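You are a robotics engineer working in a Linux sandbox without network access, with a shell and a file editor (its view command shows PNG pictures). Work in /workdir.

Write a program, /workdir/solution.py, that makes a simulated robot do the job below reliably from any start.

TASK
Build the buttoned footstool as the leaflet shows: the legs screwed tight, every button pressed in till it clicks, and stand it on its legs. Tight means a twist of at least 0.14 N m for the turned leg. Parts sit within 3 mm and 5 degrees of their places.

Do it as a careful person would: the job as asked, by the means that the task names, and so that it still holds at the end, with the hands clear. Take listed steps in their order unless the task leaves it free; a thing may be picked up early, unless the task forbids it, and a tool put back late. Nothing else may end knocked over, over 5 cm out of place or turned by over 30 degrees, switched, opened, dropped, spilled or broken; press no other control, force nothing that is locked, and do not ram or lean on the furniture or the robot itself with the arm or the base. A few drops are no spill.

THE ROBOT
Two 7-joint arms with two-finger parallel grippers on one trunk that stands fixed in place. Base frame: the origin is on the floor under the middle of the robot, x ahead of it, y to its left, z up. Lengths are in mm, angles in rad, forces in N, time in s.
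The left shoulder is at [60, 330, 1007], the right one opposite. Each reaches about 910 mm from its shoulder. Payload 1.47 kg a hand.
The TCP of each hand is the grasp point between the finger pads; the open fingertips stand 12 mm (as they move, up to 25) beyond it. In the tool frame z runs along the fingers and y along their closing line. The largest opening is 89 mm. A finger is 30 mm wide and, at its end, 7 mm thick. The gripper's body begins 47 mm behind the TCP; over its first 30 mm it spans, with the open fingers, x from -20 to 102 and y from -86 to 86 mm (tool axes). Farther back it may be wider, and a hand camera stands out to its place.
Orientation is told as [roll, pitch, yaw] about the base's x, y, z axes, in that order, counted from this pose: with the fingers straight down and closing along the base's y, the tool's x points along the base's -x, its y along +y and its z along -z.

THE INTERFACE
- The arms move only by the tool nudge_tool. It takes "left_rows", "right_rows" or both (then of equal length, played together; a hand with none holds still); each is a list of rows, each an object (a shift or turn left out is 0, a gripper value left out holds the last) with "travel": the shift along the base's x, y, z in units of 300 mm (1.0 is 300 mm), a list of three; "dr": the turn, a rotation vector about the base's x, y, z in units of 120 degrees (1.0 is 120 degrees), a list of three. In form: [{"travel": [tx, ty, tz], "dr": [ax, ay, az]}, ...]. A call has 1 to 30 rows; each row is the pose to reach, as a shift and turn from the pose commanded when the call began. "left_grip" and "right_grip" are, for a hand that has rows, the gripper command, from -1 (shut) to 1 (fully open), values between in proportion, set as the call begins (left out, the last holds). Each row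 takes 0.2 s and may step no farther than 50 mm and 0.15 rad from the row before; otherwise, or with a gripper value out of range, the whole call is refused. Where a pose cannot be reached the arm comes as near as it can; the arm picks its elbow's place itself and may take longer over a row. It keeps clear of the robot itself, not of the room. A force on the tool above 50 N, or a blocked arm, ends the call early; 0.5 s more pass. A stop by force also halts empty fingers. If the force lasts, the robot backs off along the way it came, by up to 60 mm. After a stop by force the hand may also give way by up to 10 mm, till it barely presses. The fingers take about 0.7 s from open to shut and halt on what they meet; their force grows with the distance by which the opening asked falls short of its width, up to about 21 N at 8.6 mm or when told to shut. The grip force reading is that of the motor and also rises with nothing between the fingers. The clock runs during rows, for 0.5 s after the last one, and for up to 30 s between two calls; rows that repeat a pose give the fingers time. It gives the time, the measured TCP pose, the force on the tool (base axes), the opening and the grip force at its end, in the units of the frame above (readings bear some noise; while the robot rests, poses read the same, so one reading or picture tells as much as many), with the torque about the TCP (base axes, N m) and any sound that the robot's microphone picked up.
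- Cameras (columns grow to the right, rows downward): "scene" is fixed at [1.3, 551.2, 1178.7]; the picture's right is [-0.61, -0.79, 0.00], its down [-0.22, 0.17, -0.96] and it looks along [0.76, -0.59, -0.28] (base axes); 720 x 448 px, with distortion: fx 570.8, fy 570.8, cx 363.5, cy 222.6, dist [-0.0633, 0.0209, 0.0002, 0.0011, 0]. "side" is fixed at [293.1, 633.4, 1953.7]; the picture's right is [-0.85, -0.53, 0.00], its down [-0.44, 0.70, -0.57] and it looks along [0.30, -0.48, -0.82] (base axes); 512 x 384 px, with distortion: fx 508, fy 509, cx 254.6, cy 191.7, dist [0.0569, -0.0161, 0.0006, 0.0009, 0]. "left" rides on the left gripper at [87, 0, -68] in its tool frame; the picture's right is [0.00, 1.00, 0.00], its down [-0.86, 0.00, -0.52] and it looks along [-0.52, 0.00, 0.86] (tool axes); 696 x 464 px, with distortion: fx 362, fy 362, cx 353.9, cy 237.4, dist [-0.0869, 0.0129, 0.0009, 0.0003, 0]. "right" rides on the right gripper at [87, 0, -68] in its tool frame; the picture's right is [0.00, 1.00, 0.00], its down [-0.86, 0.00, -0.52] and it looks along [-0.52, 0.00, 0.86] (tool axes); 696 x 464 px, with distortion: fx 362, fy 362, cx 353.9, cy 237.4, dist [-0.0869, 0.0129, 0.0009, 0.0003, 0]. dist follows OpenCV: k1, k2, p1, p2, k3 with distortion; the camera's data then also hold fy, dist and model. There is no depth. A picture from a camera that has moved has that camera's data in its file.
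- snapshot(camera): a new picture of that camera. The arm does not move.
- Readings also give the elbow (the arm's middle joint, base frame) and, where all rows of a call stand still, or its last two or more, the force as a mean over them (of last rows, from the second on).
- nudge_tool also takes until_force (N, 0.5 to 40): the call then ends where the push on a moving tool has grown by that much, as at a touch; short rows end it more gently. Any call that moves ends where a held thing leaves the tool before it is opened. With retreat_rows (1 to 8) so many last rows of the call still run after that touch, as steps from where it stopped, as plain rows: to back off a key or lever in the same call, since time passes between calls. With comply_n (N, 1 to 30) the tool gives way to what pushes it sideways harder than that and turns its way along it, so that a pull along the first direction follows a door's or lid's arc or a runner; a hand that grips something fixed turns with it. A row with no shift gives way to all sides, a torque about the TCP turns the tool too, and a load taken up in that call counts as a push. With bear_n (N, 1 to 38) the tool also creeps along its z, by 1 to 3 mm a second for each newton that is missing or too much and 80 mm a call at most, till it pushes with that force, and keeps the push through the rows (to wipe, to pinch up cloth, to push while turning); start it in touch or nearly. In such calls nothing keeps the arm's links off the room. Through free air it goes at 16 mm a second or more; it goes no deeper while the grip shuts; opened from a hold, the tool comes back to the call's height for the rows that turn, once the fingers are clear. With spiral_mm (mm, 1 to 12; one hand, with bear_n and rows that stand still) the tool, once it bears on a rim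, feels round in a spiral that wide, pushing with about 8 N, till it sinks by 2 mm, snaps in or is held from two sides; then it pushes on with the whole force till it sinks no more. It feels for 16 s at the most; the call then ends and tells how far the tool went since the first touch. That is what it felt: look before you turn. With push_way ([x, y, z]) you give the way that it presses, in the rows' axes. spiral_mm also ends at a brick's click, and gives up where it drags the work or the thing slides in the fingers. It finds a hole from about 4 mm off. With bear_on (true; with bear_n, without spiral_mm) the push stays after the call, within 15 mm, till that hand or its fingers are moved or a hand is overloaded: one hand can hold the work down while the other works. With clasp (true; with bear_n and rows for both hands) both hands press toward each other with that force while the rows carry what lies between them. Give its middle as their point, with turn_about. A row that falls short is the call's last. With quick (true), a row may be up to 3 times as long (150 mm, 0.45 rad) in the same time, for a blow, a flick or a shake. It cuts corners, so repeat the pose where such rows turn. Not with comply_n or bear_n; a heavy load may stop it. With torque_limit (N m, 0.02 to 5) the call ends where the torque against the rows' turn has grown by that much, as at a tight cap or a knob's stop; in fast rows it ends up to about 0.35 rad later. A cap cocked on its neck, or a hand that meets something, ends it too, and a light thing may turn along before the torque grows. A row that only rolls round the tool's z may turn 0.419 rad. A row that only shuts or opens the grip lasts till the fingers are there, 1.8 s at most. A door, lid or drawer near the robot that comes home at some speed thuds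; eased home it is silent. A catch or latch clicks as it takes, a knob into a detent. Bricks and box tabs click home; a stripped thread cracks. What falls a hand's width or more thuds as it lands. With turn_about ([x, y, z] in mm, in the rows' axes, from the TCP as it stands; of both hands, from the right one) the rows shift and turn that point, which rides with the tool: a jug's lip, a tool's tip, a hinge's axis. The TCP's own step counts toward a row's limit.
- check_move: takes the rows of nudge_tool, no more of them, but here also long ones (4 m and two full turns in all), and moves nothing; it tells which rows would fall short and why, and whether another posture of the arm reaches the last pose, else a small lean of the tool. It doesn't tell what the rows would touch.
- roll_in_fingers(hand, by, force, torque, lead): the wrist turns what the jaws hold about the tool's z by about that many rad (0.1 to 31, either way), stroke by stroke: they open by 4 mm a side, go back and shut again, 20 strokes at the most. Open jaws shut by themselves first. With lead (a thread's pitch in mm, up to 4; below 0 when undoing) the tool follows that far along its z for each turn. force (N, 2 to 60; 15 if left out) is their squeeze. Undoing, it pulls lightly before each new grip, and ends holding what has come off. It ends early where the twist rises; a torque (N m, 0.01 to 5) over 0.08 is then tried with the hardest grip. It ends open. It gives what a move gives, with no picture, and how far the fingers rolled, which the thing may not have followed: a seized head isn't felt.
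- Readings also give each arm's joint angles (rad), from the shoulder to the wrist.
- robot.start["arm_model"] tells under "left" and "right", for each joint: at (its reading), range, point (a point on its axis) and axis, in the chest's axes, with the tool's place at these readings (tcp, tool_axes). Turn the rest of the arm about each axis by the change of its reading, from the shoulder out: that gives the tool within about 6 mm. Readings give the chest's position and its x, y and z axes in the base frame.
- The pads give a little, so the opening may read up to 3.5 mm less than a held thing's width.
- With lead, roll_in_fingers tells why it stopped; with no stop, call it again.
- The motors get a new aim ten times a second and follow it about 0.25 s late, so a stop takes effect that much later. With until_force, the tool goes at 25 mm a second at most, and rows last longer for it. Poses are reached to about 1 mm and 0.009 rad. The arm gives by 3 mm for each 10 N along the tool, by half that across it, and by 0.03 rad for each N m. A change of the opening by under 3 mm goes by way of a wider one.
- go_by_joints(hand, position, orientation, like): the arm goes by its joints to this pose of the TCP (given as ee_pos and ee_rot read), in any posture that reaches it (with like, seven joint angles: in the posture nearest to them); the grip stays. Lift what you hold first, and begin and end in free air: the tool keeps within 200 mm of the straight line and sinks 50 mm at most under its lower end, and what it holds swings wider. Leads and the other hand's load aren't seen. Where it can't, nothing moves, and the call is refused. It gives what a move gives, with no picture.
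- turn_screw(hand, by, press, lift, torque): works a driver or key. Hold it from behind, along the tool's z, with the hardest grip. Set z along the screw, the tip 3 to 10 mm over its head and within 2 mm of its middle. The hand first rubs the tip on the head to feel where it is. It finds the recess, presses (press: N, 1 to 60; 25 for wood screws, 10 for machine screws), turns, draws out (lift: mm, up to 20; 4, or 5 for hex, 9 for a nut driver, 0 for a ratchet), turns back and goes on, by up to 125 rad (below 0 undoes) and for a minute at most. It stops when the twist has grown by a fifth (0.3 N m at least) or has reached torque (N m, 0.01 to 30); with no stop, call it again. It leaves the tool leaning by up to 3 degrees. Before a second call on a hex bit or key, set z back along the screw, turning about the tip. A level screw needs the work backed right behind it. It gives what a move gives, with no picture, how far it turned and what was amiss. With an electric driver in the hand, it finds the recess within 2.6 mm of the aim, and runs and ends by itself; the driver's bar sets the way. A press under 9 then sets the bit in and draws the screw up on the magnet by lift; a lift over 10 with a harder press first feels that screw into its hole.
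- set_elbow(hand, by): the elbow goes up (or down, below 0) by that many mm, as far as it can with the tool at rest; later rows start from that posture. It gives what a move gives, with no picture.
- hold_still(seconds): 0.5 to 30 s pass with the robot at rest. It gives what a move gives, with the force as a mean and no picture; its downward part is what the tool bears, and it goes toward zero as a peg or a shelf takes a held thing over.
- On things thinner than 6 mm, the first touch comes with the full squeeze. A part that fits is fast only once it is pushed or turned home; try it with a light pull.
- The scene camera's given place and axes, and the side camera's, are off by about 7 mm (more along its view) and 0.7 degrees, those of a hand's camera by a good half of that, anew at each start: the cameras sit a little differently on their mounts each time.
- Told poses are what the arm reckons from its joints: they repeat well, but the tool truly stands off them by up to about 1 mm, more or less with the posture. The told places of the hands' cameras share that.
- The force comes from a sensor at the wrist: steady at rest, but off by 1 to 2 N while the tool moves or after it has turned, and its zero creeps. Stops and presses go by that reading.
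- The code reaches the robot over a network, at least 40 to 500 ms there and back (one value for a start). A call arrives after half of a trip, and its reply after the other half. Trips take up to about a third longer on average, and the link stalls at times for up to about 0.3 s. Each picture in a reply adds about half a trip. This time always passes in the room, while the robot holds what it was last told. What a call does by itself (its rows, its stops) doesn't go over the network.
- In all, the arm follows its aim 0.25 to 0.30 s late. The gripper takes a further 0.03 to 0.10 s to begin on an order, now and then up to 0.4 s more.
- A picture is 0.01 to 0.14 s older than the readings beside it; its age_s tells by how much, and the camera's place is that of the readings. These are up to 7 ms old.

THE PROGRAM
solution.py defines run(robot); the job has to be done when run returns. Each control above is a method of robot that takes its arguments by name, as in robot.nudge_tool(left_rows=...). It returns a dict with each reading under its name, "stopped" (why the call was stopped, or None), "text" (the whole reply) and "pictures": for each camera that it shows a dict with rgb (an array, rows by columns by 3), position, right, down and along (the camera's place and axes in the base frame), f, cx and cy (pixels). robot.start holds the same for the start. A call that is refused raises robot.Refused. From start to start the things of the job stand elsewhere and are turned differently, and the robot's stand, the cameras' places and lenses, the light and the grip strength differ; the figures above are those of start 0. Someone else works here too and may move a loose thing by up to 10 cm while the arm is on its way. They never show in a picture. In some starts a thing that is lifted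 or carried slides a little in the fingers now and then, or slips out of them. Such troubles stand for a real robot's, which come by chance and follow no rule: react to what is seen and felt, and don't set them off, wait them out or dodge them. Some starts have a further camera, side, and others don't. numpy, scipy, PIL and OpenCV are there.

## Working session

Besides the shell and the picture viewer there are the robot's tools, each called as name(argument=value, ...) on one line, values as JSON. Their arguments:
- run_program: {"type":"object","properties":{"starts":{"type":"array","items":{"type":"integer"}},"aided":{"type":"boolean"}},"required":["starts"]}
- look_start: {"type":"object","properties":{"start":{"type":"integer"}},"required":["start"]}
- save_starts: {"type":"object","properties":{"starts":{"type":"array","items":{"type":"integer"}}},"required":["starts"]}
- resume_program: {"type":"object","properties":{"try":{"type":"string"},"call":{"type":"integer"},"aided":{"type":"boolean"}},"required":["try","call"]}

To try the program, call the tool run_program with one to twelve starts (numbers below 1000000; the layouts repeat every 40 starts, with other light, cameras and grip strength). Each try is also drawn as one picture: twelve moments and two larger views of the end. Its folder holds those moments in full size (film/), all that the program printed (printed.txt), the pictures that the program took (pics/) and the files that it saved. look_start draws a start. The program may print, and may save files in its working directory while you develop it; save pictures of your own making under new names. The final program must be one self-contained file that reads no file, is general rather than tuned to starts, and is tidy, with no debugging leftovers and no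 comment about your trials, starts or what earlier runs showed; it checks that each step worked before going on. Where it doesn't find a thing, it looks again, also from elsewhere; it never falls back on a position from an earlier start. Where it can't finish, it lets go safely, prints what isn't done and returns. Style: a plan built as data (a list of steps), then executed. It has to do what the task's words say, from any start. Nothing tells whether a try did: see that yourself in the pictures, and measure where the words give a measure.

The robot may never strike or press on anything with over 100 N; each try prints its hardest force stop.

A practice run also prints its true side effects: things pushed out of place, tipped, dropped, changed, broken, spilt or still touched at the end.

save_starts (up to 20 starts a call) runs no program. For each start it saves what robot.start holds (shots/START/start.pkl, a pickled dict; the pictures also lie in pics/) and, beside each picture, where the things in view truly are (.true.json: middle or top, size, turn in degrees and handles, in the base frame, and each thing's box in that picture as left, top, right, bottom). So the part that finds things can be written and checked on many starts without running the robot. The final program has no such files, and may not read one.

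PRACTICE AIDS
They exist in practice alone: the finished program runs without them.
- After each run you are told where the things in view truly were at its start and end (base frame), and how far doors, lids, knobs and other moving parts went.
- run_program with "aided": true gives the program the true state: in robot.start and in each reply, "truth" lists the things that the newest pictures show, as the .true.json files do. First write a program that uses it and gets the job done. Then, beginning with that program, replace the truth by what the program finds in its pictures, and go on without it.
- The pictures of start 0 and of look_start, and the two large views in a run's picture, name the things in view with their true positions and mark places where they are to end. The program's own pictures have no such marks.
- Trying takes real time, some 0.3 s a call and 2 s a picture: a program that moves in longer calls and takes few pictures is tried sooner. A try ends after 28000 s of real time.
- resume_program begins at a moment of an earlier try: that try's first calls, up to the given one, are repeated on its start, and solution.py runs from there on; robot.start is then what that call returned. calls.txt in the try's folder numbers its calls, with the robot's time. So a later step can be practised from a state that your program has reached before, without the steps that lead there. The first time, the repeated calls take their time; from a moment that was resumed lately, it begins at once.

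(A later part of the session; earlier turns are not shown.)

```bash
cd /workdir && wc -l src/* && cat src/a_base.py src/b_rig.py
```

```text
   94 src/a_base.py
  153 src/b_rig.py
  200 src/c_view.py
  191 src/d_find.py
  466 src/e_job.py
   33 src/f_plan.py
 1137 total
"""Builds the buttoned footstool: legs, turning it over, pad, buttons.

Lengths are in mm and angles in degrees, unless a name says otherwise.
"""
import re

import cv2
import numpy as np
from scipy.ndimage import gaussian_filter1d
from scipy.optimize import least_squares
from scipy.spatial import cKDTree
from scipy.spatial.transform import Rotation as Rot

LEFT, RIGHT = "left", "right"
SIDE = {LEFT: 1, RIGHT: -1}
X, Y, Z = np.eye(3)


class Trouble(Exception):
    """A step did not work out."""


# ---------------------------------------------------------------- geometry

def unit(vector):
    return np.asarray(vector, float) / np.linalg.norm(vector)


def across(axis):
    """Two unit columns at right angles to an axis and to each other."""
    first = unit(np.cross(axis, np.eye(3)[np.abs(axis).argmin()]))
    return np.c_[first, np.cross(axis, first)]


def turn(axis, angle):
    return Rot.from_rotvec(unit(axis) * np.radians(angle)).as_matrix()


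def heading(vector):
    return np.degrees(np.arctan2(vector[1], vector[0]))


def wrap(angle, period=360):
    return (angle + period / 2) % period - period / 2


def flat_distance(a, b):
    return np.linalg.norm(np.subtract(a, b)[..., :2], axis=-1)


def at_height(point, height):
    return np.array([point[0], point[1], height], float)


class Pose:
    """A place and three axes (the columns of a rotation)."""

    def __init__(self, at, axes=np.eye(3)):
        self.at = np.array(at, float)
        self.axes = np.array(axes, float)

    def __matmul__(self, other):
        return Pose(self.world(other.at), self.axes @ other.axes)

    def __add__(self, shift):
        return Pose(self.at + shift, self.axes)

    def inverse(self):
        return Pose(-self.at @ self.axes, self.axes.T)

    def world(self, points):
        return np.asarray(points, float) @ self.axes.T + self.at

    def local(self, points):
        return (np.asarray(points, float) - self.at) @ self.axes

    def back(self, distance):
        return self + -distance * self.axes[:, 2]

    def swung(self, point, axis, angle):
        rotation = turn(axis, angle)
        return Pose(point + rotation @ (self.at - point), rotation @ self.axes)

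    def dipped(self, angle):
        return self.swung(self.at, np.cross(Z, self.axes[:, 2]), angle)

    def turn_to(self, other):
        return Rot.from_matrix(other.axes @ self.axes.T).as_rotvec()

    def toward(self, other, share):
        return Pose(self.at + share * (other.at - self.at),
                    Rot.from_rotvec(share * self.turn_to(other)).as_matrix() @ self.axes)


# ---------------------------------------------------------------- the robot

DOWN = np.diag([-1.0, 1.0, -1.0])
OPEN = 89.0
SHUT = 0.0
CAMERA = np.array([87.0, 0.0, -68.0])


def tool_axes(lean, way, spin=180):
    """Fingers leaning from straight down toward a heading; with spin 180 the camera is on top."""
    return turn(Z, way) @ turn(Y, -lean) @ turn(Z, spin) @ DOWN


def tip_length(width):
    """How far the fingertips stand beyond the TCP at an opening."""
    return np.interp(width, [0, 25, 50, 70, OPEN], [25, 24.3, 21.5, 17.5, 12])


def poke(point, axes):
    """The tool's pose when the lowest edge of its shut, leaning fingers is at a point."""
    return Pose(point - axes @ [-14 * np.sign(axes[2, 0]), 0, tip_length(SHUT)], axes)


class Arm:
    """One arm's kinematics, used to choose postures with the elbow upright."""

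    def __init__(self, model, chest):
        self.zero = np.array(model["at"])
        self.low, self.high = np.array(model["range"]).T + [[0.08], [-0.08]]
        self.low[3] = 0.45
        self.points = chest.world(model["point"])
        self.ways = np.array(model["axis"]) @ chest.axes.T
        self.tool = chest @ Pose(model["tcp"], np.array(model["tool_axes"]).T)
        self.shoulder = self.points[0]

    def forward(self, angles):
        """The tool's pose and a point of each joint."""
        link, joints = Pose(np.zeros(3)), []
        for point, rotation in zip(self.points, Rot.from_rotvec(self.ways * (angles - self.zero)[:, None]).as_matrix()):
            joints.append(link.world(point))
            link = link @ Pose(point - rotation @ point, rotation)
        return link @ self.tool, np.array(joints)

    def posture(self, goal, roll=None, swivel=0.0):
        """Joint angles that reach a pose, or None; roll is a hint for the last joint."""
        def miss(angles):
            tool = self.forward(angles)[0]
            return np.r_[tool.at - goal.at, 200 * tool.turn_to(goal), 3 * (angles[2] - swivel)]

        for last in (0, -2, 2) if roll is None else (roll,):
            fit = least_squares(miss, [0.4, 0.5, swivel, 1.3, 0, 1.0, last], bounds=(self.low, self.high),
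                                xtol=1e-4, ftol=1e-4, max_nfev=40)
            if np.linalg.norm(fit.fun[:6]) < 1:
                return fit.x
        return None


class Rig:
    """The robot's calls, in terms of poses in the base frame."""

    def __init__(self, robot):
        self.robot = robot
        self.reply = robot.start
        chest = Pose(robot.start["chest position"], np.array(robot.start["chest axes"]).T)
        self.arms = {hand: Arm(robot.start["arm_model"][hand], chest) for hand in SIDE}
        self.aim = {hand: self.pose(hand) for hand in SIDE}
        self.mounts = {hand: np.zeros(6) for hand in SIDE}
        self.clicks = 0

    def call(self, name, **arguments):
        try:
            reply = getattr(self.robot, name)(**arguments)
        except self.robot.Refused as refusal:
            raise Trouble(f"{name} was refused: {refusal}") from refusal
        if "left_ee_pos" in reply:
            self.reply = reply
        self.clicks += bool(re.search("heard:.*(snap|click)", reply["text"]))
        return reply

    def pose(self, hand):
        return Pose(self.reply[hand + "_ee_pos"], Rot.from_euler("xyz", self.reply[hand + "_ee_rot"]).as_matrix() @ DOWN)

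    def width(self, hand):
        return self.reply[hand + "_width"]

    def force(self, hand):
        return np.array(self.reply[hand + "_force"], float)

    def bearing(self, hand, point):
        return heading(point - self.arms[hand].shoulder)

    def look(self, camera):
        picture = self.call("snapshot", camera=camera)["pictures"][camera]
        view = View(picture, self.mounts.get(camera))
        if camera in SIDE:
            view.hide_fingers(self.pose(camera), self.width(camera))
        return view

    def travel(self, hand, goal, roll=None, swivel=0.0):
        """Goes through free air by the joints, so that the elbow ends where it is meant to."""
        angles = self.arms[hand].posture(goal, roll, swivel)
        if angles is None:
            raise Trouble(f"the {hand} hand cannot reach {goal.at.round()}")
        reply = self.call("go_by_joints", hand=hand, position=goal.at.tolist(), like=angles.tolist(),
                          orientation=Rot.from_matrix(goal.axes @ DOWN).as_euler("xyz").tolist())
        self.aim[hand] = self.pose(hand) if reply["stopped"] else goal
        if reply["stopped"]:
            raise Trouble(reply["stopped"])

    def follow(self, paths, widths=None, **options):
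        """Plays a list of poses for each hand. Tells whether one of the asked-for stops ended it."""
        for first in range(0, len(next(iter(paths.values()))), 30):
            arguments = dict(options)
            for hand, path in paths.items():
                aim = self.aim[hand]
                arguments[hand + "_rows"] = [{"travel": ((pose.at - aim.at) / 300).tolist(),
                                              "dr": (aim.turn_to(pose) / np.radians(120)).tolist()}
                                             for pose in path[first:first + 30]]
                if widths and widths.get(hand) is not None:
                    arguments[hand + "_grip"] = float(np.clip(2 * widths[hand] / OPEN - 1, -1, 1))
            reply = self.call("nudge_tool", **arguments)
            short = "out of reach" in reply["text"]
            for hand, path in paths.items():
                lost = reply["stopped"] or short or "bear_n" in options
                self.aim[hand] = self.pose(hand) if lost else path[first:first + 30][-1]
            if reply["stopped"] and "as was asked" in reply["stopped"]:
                return True
            if reply["stopped"] or short:
                raise Trouble(reply["stopped"] or "a pose was out of reach")
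        return False

    def move_both(self, goals, width=None, step=40.0, rest=0, **options):
        """Straight moves to a pose for each hand."""
        rows = 1
        for hand, goal in goals.items():
            aim = self.aim[hand]
            rows = max(rows, int(np.ceil(max(np.linalg.norm(goal.at - aim.at) / step,
                                             np.linalg.norm(aim.turn_to(goal)) / 0.13))))
        shares = np.minimum(np.arange(1, rows + rest + 1) / rows, 1)
        paths = {hand: [self.aim[hand].toward(goal, share) for share in shares] for hand, goal in goals.items()}
        return self.follow(paths, dict.fromkeys(goals, width), **options)

    def move(self, hand, goal, width=None, **options):
        return self.move_both({hand: goal}, width, **options)

    def shift(self, hand, by, width=None, **options):
        return self.move(hand, self.aim[hand] + by, width, **options)

    def grip(self, hands, width, rest=2):
        hands = [hands] if isinstance(hands, str) else hands
        self.move_both({hand: self.aim[hand] for hand in hands}, width, rest=rest)
```

```bash
cd /workdir && cat src/c_view.py src/d_find.py
```

```text
# ---------------------------------------------------------------- pictures

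def contrast(change):
    """The size of a change in log colour; hue counts for more than brightness, which shadows change too."""
    level = change.mean(-1)
    return np.hypot(level, 2.75 * np.linalg.norm(change - level[..., None], axis=-1))


class View:
    """One picture with its camera, corrected for the lens and for how the camera sits on its mount."""

    def __init__(self, picture, mount=None):
        self.picture = picture
        self.focal = np.array([picture["f"], picture.get("fy", picture["f"])])
        self.middle = np.array([picture["cx"], picture["cy"]])
        lens = np.array([[self.focal[0], 0, self.middle[0]], [0, self.focal[1], self.middle[1]], [0, 0, 1]])
        raw = np.asarray(picture["rgb"], np.float32)
        maps = cv2.initUndistortRectifyMap(lens, np.array(picture.get("dist", np.zeros(5)), float), None, lens,
                                           raw.shape[1::-1], cv2.CV_32FC1)
        self.rgb = cv2.remap(raw, *maps, cv2.INTER_LINEAR, borderMode=cv2.BORDER_REPLICATE)
        self.log = np.log(self.rgb + 8)
        self.hidden = np.zeros(raw.shape[:2], np.uint8)
        self.remount(np.zeros(6) if mount is None else mount)

    def remount(self, mount):
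        axes = np.array([self.picture[k] for k in ("right", "down", "along")], float).T
        self.origin = np.array(self.picture["position"], float) + axes @ mount[:3]
        self.axes = axes @ Rot.from_rotvec(mount[3:]).as_matrix()

    def project(self, points):
        local = (np.asarray(points, float) - self.origin) @ self.axes
        return np.clip(local[..., :2] / np.maximum(local[..., 2:], 1e-3), -8, 8) * self.focal + self.middle

    def rays(self, pixels):
        return np.c_[(pixels - self.middle) / self.focal, np.ones(len(pixels))] @ self.axes.T

    def on_plane(self, pixels, point, normal=(0, 0, 1)):
        rays = self.rays(pixels)
        return self.origin + rays * (np.dot(point - self.origin, normal) / (rays @ normal))[:, None]

    def shows(self, points, margin=3):
        uv = self.project(points)
        return np.all((uv > margin) & (uv < np.array(self.rgb.shape[1::-1]) - 1 - margin), axis=-1)

    def hide(self, corners):
        """Marks the part of the picture that a convex thing covers."""
        cv2.fillConvexPoly(self.hidden, cv2.convexHull(np.round(self.project(corners)).astype(np.int32)), 1)

    def hide_fingers(self, tool, width):
        tip = tip_length(width)
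        for side in (1, -1):
            self.hide(tool.world([[x, side * (width / 2 + y), z] for x in (-16.5, 16.5)
                                  for y, z in ((-0.5, tip + 1.5), (10, tip + 1.5), (-0.5, tip - 38), (22, tip - 38))]))
            self.hide(tool.world([[x, side * (width / 2 + y), z] for x in (-16.5, 16.5)
                                  for y, z in ((0, tip - 36), (22, tip - 36), (-12, -47), (50, -47))]))

    def clear(self, pixels):
        """Which pixels lie inside the picture and are not hidden."""
        inside = np.clip(pixels, 4, np.array(self.hidden.shape[::-1]) - 5)
        spot = inside.astype(int)
        return np.all(inside == pixels, axis=-1) & (self.hidden[spot[..., 1], spot[..., 0]] == 0)

    def edges(self, pixels, normals, limit):
        """Offset along each normal to the best colour edge, and how distinct it is."""
        steps = np.arange(-np.ceil(limit) - 3, np.ceil(limit) + 3.1, 0.25)
        uv = (pixels[:, None] + steps[None, :, None] * normals[:, None]).astype(np.float32)
        strip = cv2.remap(self.log, uv[..., 0], uv[..., 1], cv2.INTER_LINEAR, borderMode=cv2.BORDER_REPLICATE)
        change = gaussian_filter1d(gaussian_filter1d(strip, 0.7, axis=0), 4, axis=1, order=1) * 4
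        power = contrast(change)
        best = (power * np.clip(1 - 0.5 * (steps / limit) ** 2, 0, 1)).argmax(1)
        return steps[best], np.clip(power[np.arange(len(best)), best] / 0.12, 0, 1) ** 2

    def sample(self, image, points):
        uv = self.project(points).astype(np.float32)
        return cv2.remap(image, uv[..., 0], uv[..., 1], cv2.INTER_LINEAR, borderMode=cv2.BORDER_REPLICATE)

    def spots(self):
        """Small dark dots: their pixels, and whether green cloth surrounds each."""
        grey = cv2.GaussianBlur(self.rgb.max(2), (0, 0), 0.8) + 8
        around = cv2.morphologyEx(grey, cv2.MORPH_CLOSE, cv2.getStructuringElement(cv2.MORPH_ELLIPSE, (25, 25)))
        smooth = cv2.medianBlur(self.rgb.astype(np.uint8), 31).astype(float)
        dark = grey < 0.62 * np.minimum(around, smooth.max(2) + 8)
        _, _, stats, centres = cv2.connectedComponentsWithStats(dark.astype(np.uint8))
        w, h, area = stats[1:, 2:].T
        keep = (area >= 5) & (area > 0.5 * w * h) & (np.maximum(w, h) < np.minimum(26, 2.6 * np.minimum(w, h)))
        pixels = centres[1:][keep]
        colour = smooth[pixels[:, 1].astype(int), pixels[:, 0].astype(int)]
        return pixels, colour[:, 1] > 1.12 * colour[:, 0]

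    def disc(self, point, axes, radius, search):
        """Pixel of the round mark near a point on a surface, or None."""
        step = radius / 8
        reach = int((1.6 * radius + search) / step) + 1
        line = np.arange(-reach, reach + 1) * step
        grid = point + line[None, :, None] * axes[:, 0] + line[:, None, None] * axes[:, 1]
        patch = self.sample(self.log, grid)
        odd = np.clip((contrast(patch - np.median(patch, axis=(0, 1))) - 0.15) / 0.4, 0, 1).astype(np.float32)
        r = np.hypot(*np.mgrid[-13:14, -13:14])
        inner = np.clip(8.5 - r, 0, 1)
        outer = np.clip(13.5 - r, 0, 1) - inner
        score = cv2.matchTemplate(odd, (inner / inner.sum() - outer / outer.sum()).astype(np.float32), cv2.TM_CCORR)
        row, col = np.unravel_index(score.argmax(), score.shape)
        if score[row, col] < 0.5:
            return None
        weight = odd[row:row + 27, col:col + 27] * np.clip(12.5 - r, 0, 1)
        if odd[row:row + 27, col:col + 27][(r > 12) & (r < 13.5)].mean() > 0.12:
            return None
        centre = (grid[row:row + 27, col:col + 27] * weight[..., None]).sum((0, 1)) / weight.sum()
        rim = centre + 1.4 * radius * np.r_[axes.T[:2], -axes.T[:2]]
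        return self.project(centre) if self.clear(self.project(rim)).all() else None


class Solid:
    """A part's shape: stacks of rings, of which each two neighbours span a convex piece."""

    def __init__(self, *stacks):
        self.stacks = stacks
        self.pieces = [np.vstack(pair) for stack in stacks for pair in zip(stack, stack[1:])]
        self.surface = np.vstack([np.linspace(a, b, 2 + int(np.linalg.norm(a[0] - b[0]) / 1.5)).reshape(-1, 3)
                                  for stack in stacks for a, b in zip(stack, stack[1:])])

    def outline(self, view, pose):
        """Pixels along the silhouette, their outward normals and the surface points behind them."""
        pieces = [view.project(pose.world(piece)) for piece in self.pieces]
        corner = np.vstack(pieces).min(0) - 2
        size = np.vstack(pieces).max(0) + 2 - corner
        zoom = min(6, 2000 / size.max())
        mask = np.zeros((size[::-1] * zoom).astype(int), np.uint8)
        for piece in pieces:
            cv2.fillConvexPoly(mask, cv2.convexHull(np.round((piece - corner) * zoom * 16).astype(np.int32)), 1, shift=4)
        line = max(cv2.findContours(mask, cv2.RETR_EXTERNAL, cv2.CHAIN_APPROX_NONE)[0], key=len)[:, 0]
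        line = gaussian_filter1d(line / zoom + corner, 4, axis=0, mode="wrap")
        along = (np.roll(line, -4, 0) - np.roll(line, 4, 0))[::int(2 * zoom) + 1]
        pixels = line[::int(2 * zoom) + 1]
        normals = np.c_[-along[:, 1], along[:, 0]] / (np.linalg.norm(along, axis=1)[:, None] + 1e-9)
        surface = pose.world(self.surface)
        return pixels, normals, surface[cKDTree(view.project(surface)).query(pixels)[1]]

    def fit(self, views, pose, shift, tilt=(), pivot=(0, 0, 0), reach=4.0):
        """Moves the part onto the edges in the views.

        shift and tilt list the ways in which it may move and turn about the pivot, each as long as is likely.
        Returns its pose and the share of the outline that lies on an edge.
        """
        shift, tilt = np.reshape(shift, (-1, 3)), np.reshape(tilt, (-1, 3))
        amounts = np.zeros(len(shift) + len(tilt))
        share = 0.0

        def placed():
            axes = Rot.from_rotvec(amounts[len(shift):] @ tilt).as_matrix() @ pose.axes
            return Pose(pose.world(pivot) + amounts[:len(shift)] @ shift - axes @ pivot, axes)

        for span in reach * np.array([1, 1, 0.7, 0.5, 0.3, 0.2, 0.2]):
            now = placed()
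            centre = now.world(pivot)
            slopes, offsets, weights, limits = [], [], [], []
            for view in views:
                if not view.shows(centre, -150):
                    continue
                pixels, normals, points = self.outline(view, now)
                seen = view.clear(pixels)
                if seen.sum() < 8:
                    continue
                pixels, normals, points = pixels[seen], normals[seen], points[seen]
                limit = max(2.5, span * view.focal[0] / np.linalg.norm(centre - view.origin))
                offset, weight = view.edges(pixels, normals, limit)
                motions = list(shift) + [np.cross(way, points - centre) for way in tilt]
                here = view.project(points)
                slopes.append(np.array([((view.project(points + 0.01 * m) - here) * normals).sum(1) * 100
                                        for m in motions]).T)
                offsets.append(offset)
                weights.append(weight)
                limits.append(np.full(len(offset), limit))
            if not slopes:
                return pose, 0.0
            slope, offset, weight, limit = map(np.concatenate, (slopes, offsets, weights, limits))
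            change = np.zeros(len(amounts))
            for width in (1, 0.5, 0.3, 0.3):
                trust = 0.15 * weight / (1 + ((offset - slope @ change) / (width * limit)) ** 2)
                change = np.linalg.solve((slope.T * trust) @ slope + np.eye(len(amounts)),
                                         (slope.T * trust) @ offset - amounts)
            amounts += change
            share = np.mean((np.abs(offset - slope @ change) < 1.5) & (weight > 0.3))
        return placed(), share


def turned(profile):
    """The rings of a round part, from (height, radius) pairs."""
    angles = np.linspace(0, 2 * np.pi, 72, endpoint=False)
    return np.array([np.c_[radius * np.cos(angles), radius * np.sin(angles), np.full(72, height)]
                     for height, radius in profile])


def slab(half_length, half_width, *heights):
    """The rings of a box."""
    corners = np.array([[1, 1, 0], [-1, 1, 0], [-1, -1, 0], [1, -1, 0], [1, 1, 0]]) * [half_length, half_width, 0]
    ring = np.vstack([np.linspace(a, b, 60) for a, b in zip(corners, corners[1:])])
    return np.array([ring + height * Z for height in heights])


# ---------------------------------------------------------------- the parts

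# The frame's own axes: x along its length, z toward the legs, the origin in the middle of its underside.
HALF_LENGTH, HALF_WIDTH, THICKNESS, RAIL = 140.0, 100.0, 40.0, 18.0
HOLES = np.array([[0, 0, 0], [76, 0, 0], [-76, 0, 0], [38, 43, 0], [38, -43, 0], [-38, 43, 0], [-38, -43, 0]], float)
SOCKETS = np.array([[102, 62, 0], [102, -62, 0], [-102, 62, 0], [-102, -62, 0]], float)
UNDER_MARKS = [(hole - 22.5 * Z, 3.6) for hole in HOLES] + [(socket, 7.5) for socket in SOCKETS]
EYELETS = [(hole, 5.5) for hole in HOLES]

# A leg's heights count from its collar toward its foot.
LEG_LENGTH, STUD, KNOB = 90.0, 15.0, 26.0
LEG = Solid(turned([(0, 17.5), (12, 17.5), (17.5, 12.5), (26, 14.9), (35, 15.8), (50, 14), (70.5, 10.7), (74, 13),
                    (86, 13), (90, 10)]))
STOOL = Solid(slab(HALF_LENGTH, HALF_WIDTH, -THICKNESS, 0), *(LEG.stacks[0] + socket for socket in SOCKETS))
FRAME_CORNERS = np.array([[x, y, z] for x in (HALF_LENGTH, -HALF_LENGTH) for y in (HALF_WIDTH, -HALF_WIDTH)
                          for z in (0, -THICKNESS)])
STOOL_CORNERS = np.vstack([FRAME_CORNERS] + [SOCKETS + [0, y, z] for y, z in ((13, 86), (-13, 86), (10, 90), (-10, 90))])

# The pad's own axes: x along its length, from the heel that is held to the toe; the origin at the middle eyelet.
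PAD_LENGTH, PAD_THICKNESS, RISER, RECESS = 240.0, 36.0, 12.0, 14.0
HEEL, TOE = np.array([[-PAD_LENGTH / 2, 0, -PAD_THICKNESS], [PAD_LENGTH / 2, 0, -PAD_THICKNESS]])
DECK_MARKS = [(hole + (RECESS - THICKNESS) * Z, 3.6) for hole in HOLES]

# A button's heights count from the top of its head.
BUTTON_LENGTH, HEAD_HEIGHT, HEAD_WIDTH = 50.0, 9.0, 22.6
HEAD = Solid(turned([(-9, 11.3), (-4, 11.3), (-2.3, 9), (-1, 6), (0, 3)]))


def find_pattern(view, green):
    """Middle and heading of a level set of the seven button holes, or None."""
    pixels, on_green = view.spots()
    pixels = pixels[on_green == green]
    if len(pixels) < 6:
        return None
    rays = view.rays(pixels)
    rays = rays[rays[:, 2] < -0.3]
    dots = (rays[:, 0] + 1j * rays[:, 1]) / -rays[:, 2]
    model = HOLES[:, 0] + 1j * HOLES[:, 1]
    best, found = 4.5, None
    for a in dots:
        for b in dots:
            scale = (b - a) / model[1]
            if not 1 / 700 < abs(scale) < 1 / 90:
                continue
            miss = np.abs((dots[None] - a) / scale - model[:, None]).min(1)
            score = np.clip(1 - (miss / 7) ** 2, 0, 1).sum()
            if score > best and (miss < 7).sum() >= 6:
                best = score
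                found = Pose(view.origin + np.array([a.real, a.imag, -1]) / abs(scale), turn(Z, np.angle(scale, True)))
    return found


def sight_marks(view, pose, marks, search=4.0):
    """The marks (point, radius) of a part that show near their expected places, and their pixels."""
    seen = [(point, view.disc(pose.world(point), pose.axes, radius, search)) for point, radius in marks
            if view.shows(pose.world(point))]
    seen = [(point, pixel) for point, pixel in seen if pixel is not None]
    return np.reshape([point for point, _ in seen], (-1, 3)), np.reshape([pixel for _, pixel in seen], (-1, 2))


def fit_marks(view, pose, marks, search=4.0, free=False, least=4):
    """A part's pose from its marks, or None. Unless it is free, it only slides and turns on the level."""
    points, pixels = sight_marks(view, pose, marks, search)
    if len(points) < least:
        return None

    def moved(change):
        x, y, yaw, z, roll, pitch = np.r_[change, np.zeros(6 - len(change))]
        return Pose(pose.at + [x, y, z], Rot.from_rotvec(np.array([roll, pitch, yaw]) / 100).as_matrix() @ pose.axes)

    fit = least_squares(lambda change: (view.project(moved(change).world(points)) - pixels).ravel(),
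                        np.zeros(6 if free else 3), loss="soft_l1")
    good = np.linalg.norm(fit.fun.reshape(-1, 2), axis=1) < 2.5
    return moved(fit.x) if good.sum() >= max(least, 0.7 * len(points)) else None


def same_way(pose, like):
    """A part looks the same after half a turn: picks the reading nearer to a known one."""
    return pose if pose.axes[:, 0] @ like.axes[:, 0] > 0 else Pose(pose.at, pose.axes @ turn(Z, 180))


def calibrate(views, height=None):
    """Fits the upturned frame's pose and the hand cameras' mounts to (hand, view) pairs, or gives None."""
    sightings, first = [], None
    for hand, view in views:
        pattern = find_pattern(view, green=False)
        if pattern is not None:
            first = first or pattern + 22.5 * Z
            points, pixels = sight_marks(view, same_way(pattern, first) + 22.5 * Z, UNDER_MARKS)
            if len(points) >= 7:
                sightings.append((hand, view, points, pixels))
    if any(sum(seen[0] == hand for seen in sightings) < 3 for hand in SIDE):
        return None

    def unpack(values):
        scale = np.array([1, 1, 1, 0.01, 0.01, 0.01])
        return (Pose(first.at + values[:3], turn(Z, values[3]) @ first.axes),
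                {LEFT: values[4:10] * scale, RIGHT: values[10:] * scale})

    def misses(values):
        frame, mounts = unpack(values)
        parts = [values[4:] / np.tile([6, 6, 6, 1, 1, 1], 2), [0 if height is None else 5 * (frame.at[2] - height)]]
        for hand, view, points, pixels in sightings:
            view.remount(mounts[hand])
            parts.append((view.project(frame.world(points)) - pixels).ravel())
        return np.concatenate(parts)

    fit = least_squares(misses, np.zeros(16), loss="soft_l1")
    return unpack(fit.x) if fit.fun[13:].std() < 1.5 else None


def level_grid(middle, step=2.5):
    xs, ys = np.meshgrid(np.arange(-280, 250, step), np.arange(-450, 450, step), indexing="ij")
    return middle + xs[..., None] * X + ys[..., None] * Y


def peaks(grid, score, least, apart):
    """The best places of a scored grid, some way apart."""
    score = score.copy()
    for _ in range(16):
        if score.max() < least:
            return
        place = grid[np.unravel_index(score.argmax(), score.shape)]
        score[flat_distance(grid, place) < apart] = 0
        yield place


def find_legs(views, frame):
    """The collars of the legs that stand beside the frame."""
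    grid = level_grid(frame.at - 22 * Z)
    hits, looks = np.zeros(grid.shape[:2]), np.zeros(grid.shape[:2])
    for view in views:
        red = cv2.GaussianBlur(view.log[..., 0] - view.log[..., 1], (0, 0), 1.2)
        pale_wood = np.median(view.sample(red, frame.world([HOLES * 0.7 + [19, 0, -22.5]])))
        dark_wood = (red > pale_wood + 0.08).astype(np.float32)
        for height, radius in ((8, 14), (35, 13), (60, 10), (84, 10)):
            for way in (X, Y, -X, -Y):
                points = grid + height * Z + radius * way
                seen = view.clear(view.project(points))
                hits += seen * view.sample(dark_wood, points)
                looks += seen
    score = cv2.GaussianBlur(hits / np.maximum(looks, 24), (0, 0), 1)
    score[np.all(np.abs(frame.local(grid)[..., :2]) < [HALF_LENGTH + 15, HALF_WIDTH + 15], axis=-1)] = 0
    fits = [LEG.fit(views, Pose(place), np.diag([5, 5, 0.2]), reach=5) for place in peaks(grid, score, 0.45, 40)]
    return [leg.at for leg, share in sorted(fits, key=lambda fit: -fit[1]) if share > 0.52][:len(SOCKETS)]


def find_buttons(views, frame):
    """The tops of the buttons that stand beside the frame: plain discs with a colour edge all round them."""
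    grid = level_grid(frame.at + 4 * Z, 2)
    hits, looks = np.zeros(grid.shape[:2]), np.zeros(grid.shape[:2])
    for view in views:
        patch = cv2.GaussianBlur(view.sample(view.log, grid), (0, 0), 0.7)
        seen = view.clear(view.project(grid))
        inner, outer = (np.array([np.roll(patch, np.round(cells * turn(Z, angle)[:2, 0]).astype(int), (0, 1))
                                  for angle in range(0, 360, 30)]) for cells in (4, 7.3))
        rim = np.clip(contrast(inner - outer) / 0.15 - 0.5, 0, 1).mean(0)
        plain = (inner[..., 0] - inner[..., 2]).std(0) < 0.08
        pale = np.abs((inner[..., 0] - inner[..., 1]).mean(0) - 0.08) < 0.2
        hits += seen * plain * pale * rim ** 3
        looks += seen
    score = cv2.GaussianBlur(hits / np.maximum(looks, 3), (0, 0), 1)
    fits = [HEAD.fit(views, Pose(place + 6 * Z), np.diag([4, 4, 0.2])) for place in peaks(grid, score, 0.28, 25)]
    return [head.at for head, share in fits if share > 0.62][:len(HOLES)]


def find_stem_tip(view, tip):
    """Where the pointed tip of a held button's stem is, on the level of its expected place."""
    side = unit(np.cross(tip - view.origin, Z))
    grid = tip + np.arange(-14, 14, 0.25)[None, :, None] * side + np.arange(-12, 16, 0.25)[:, None, None] * Z
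    patch = cv2.GaussianBlur(view.sample(view.log, grid), (0, 0), 1)
    odd = contrast(patch - np.median(patch, axis=1, keepdims=True))
    odd = np.minimum(odd, np.percentile(odd, 95)).astype(np.float32)
    up, out = np.mgrid[-20:36, -18:19] / 4
    shape = np.clip(0.5 + 4 * (np.minimum(2.1, 0.3 + 0.45 * up) - np.abs(out)), 0, 1).astype(np.float32)
    score = cv2.matchTemplate(odd, shape, cv2.TM_CCOEFF_NORMED)
    row, col = np.unravel_index(score.argmax(), score.shape)
    log('stem score', float(score.max()))
    return view.on_plane(view.project(grid[[row + 20], col + 18]), tip)[0] if score.max() > 0.6 else tip


def find_pad(views):
    """The pad's pose, with its origin at the middle eyelet, or None."""
    for view in views:
        pattern = find_pattern(view, green=True)
        pad = pattern and fit_marks(view, pattern, EYELETS, least=6)
        if pad:
            return pad
    return None
```

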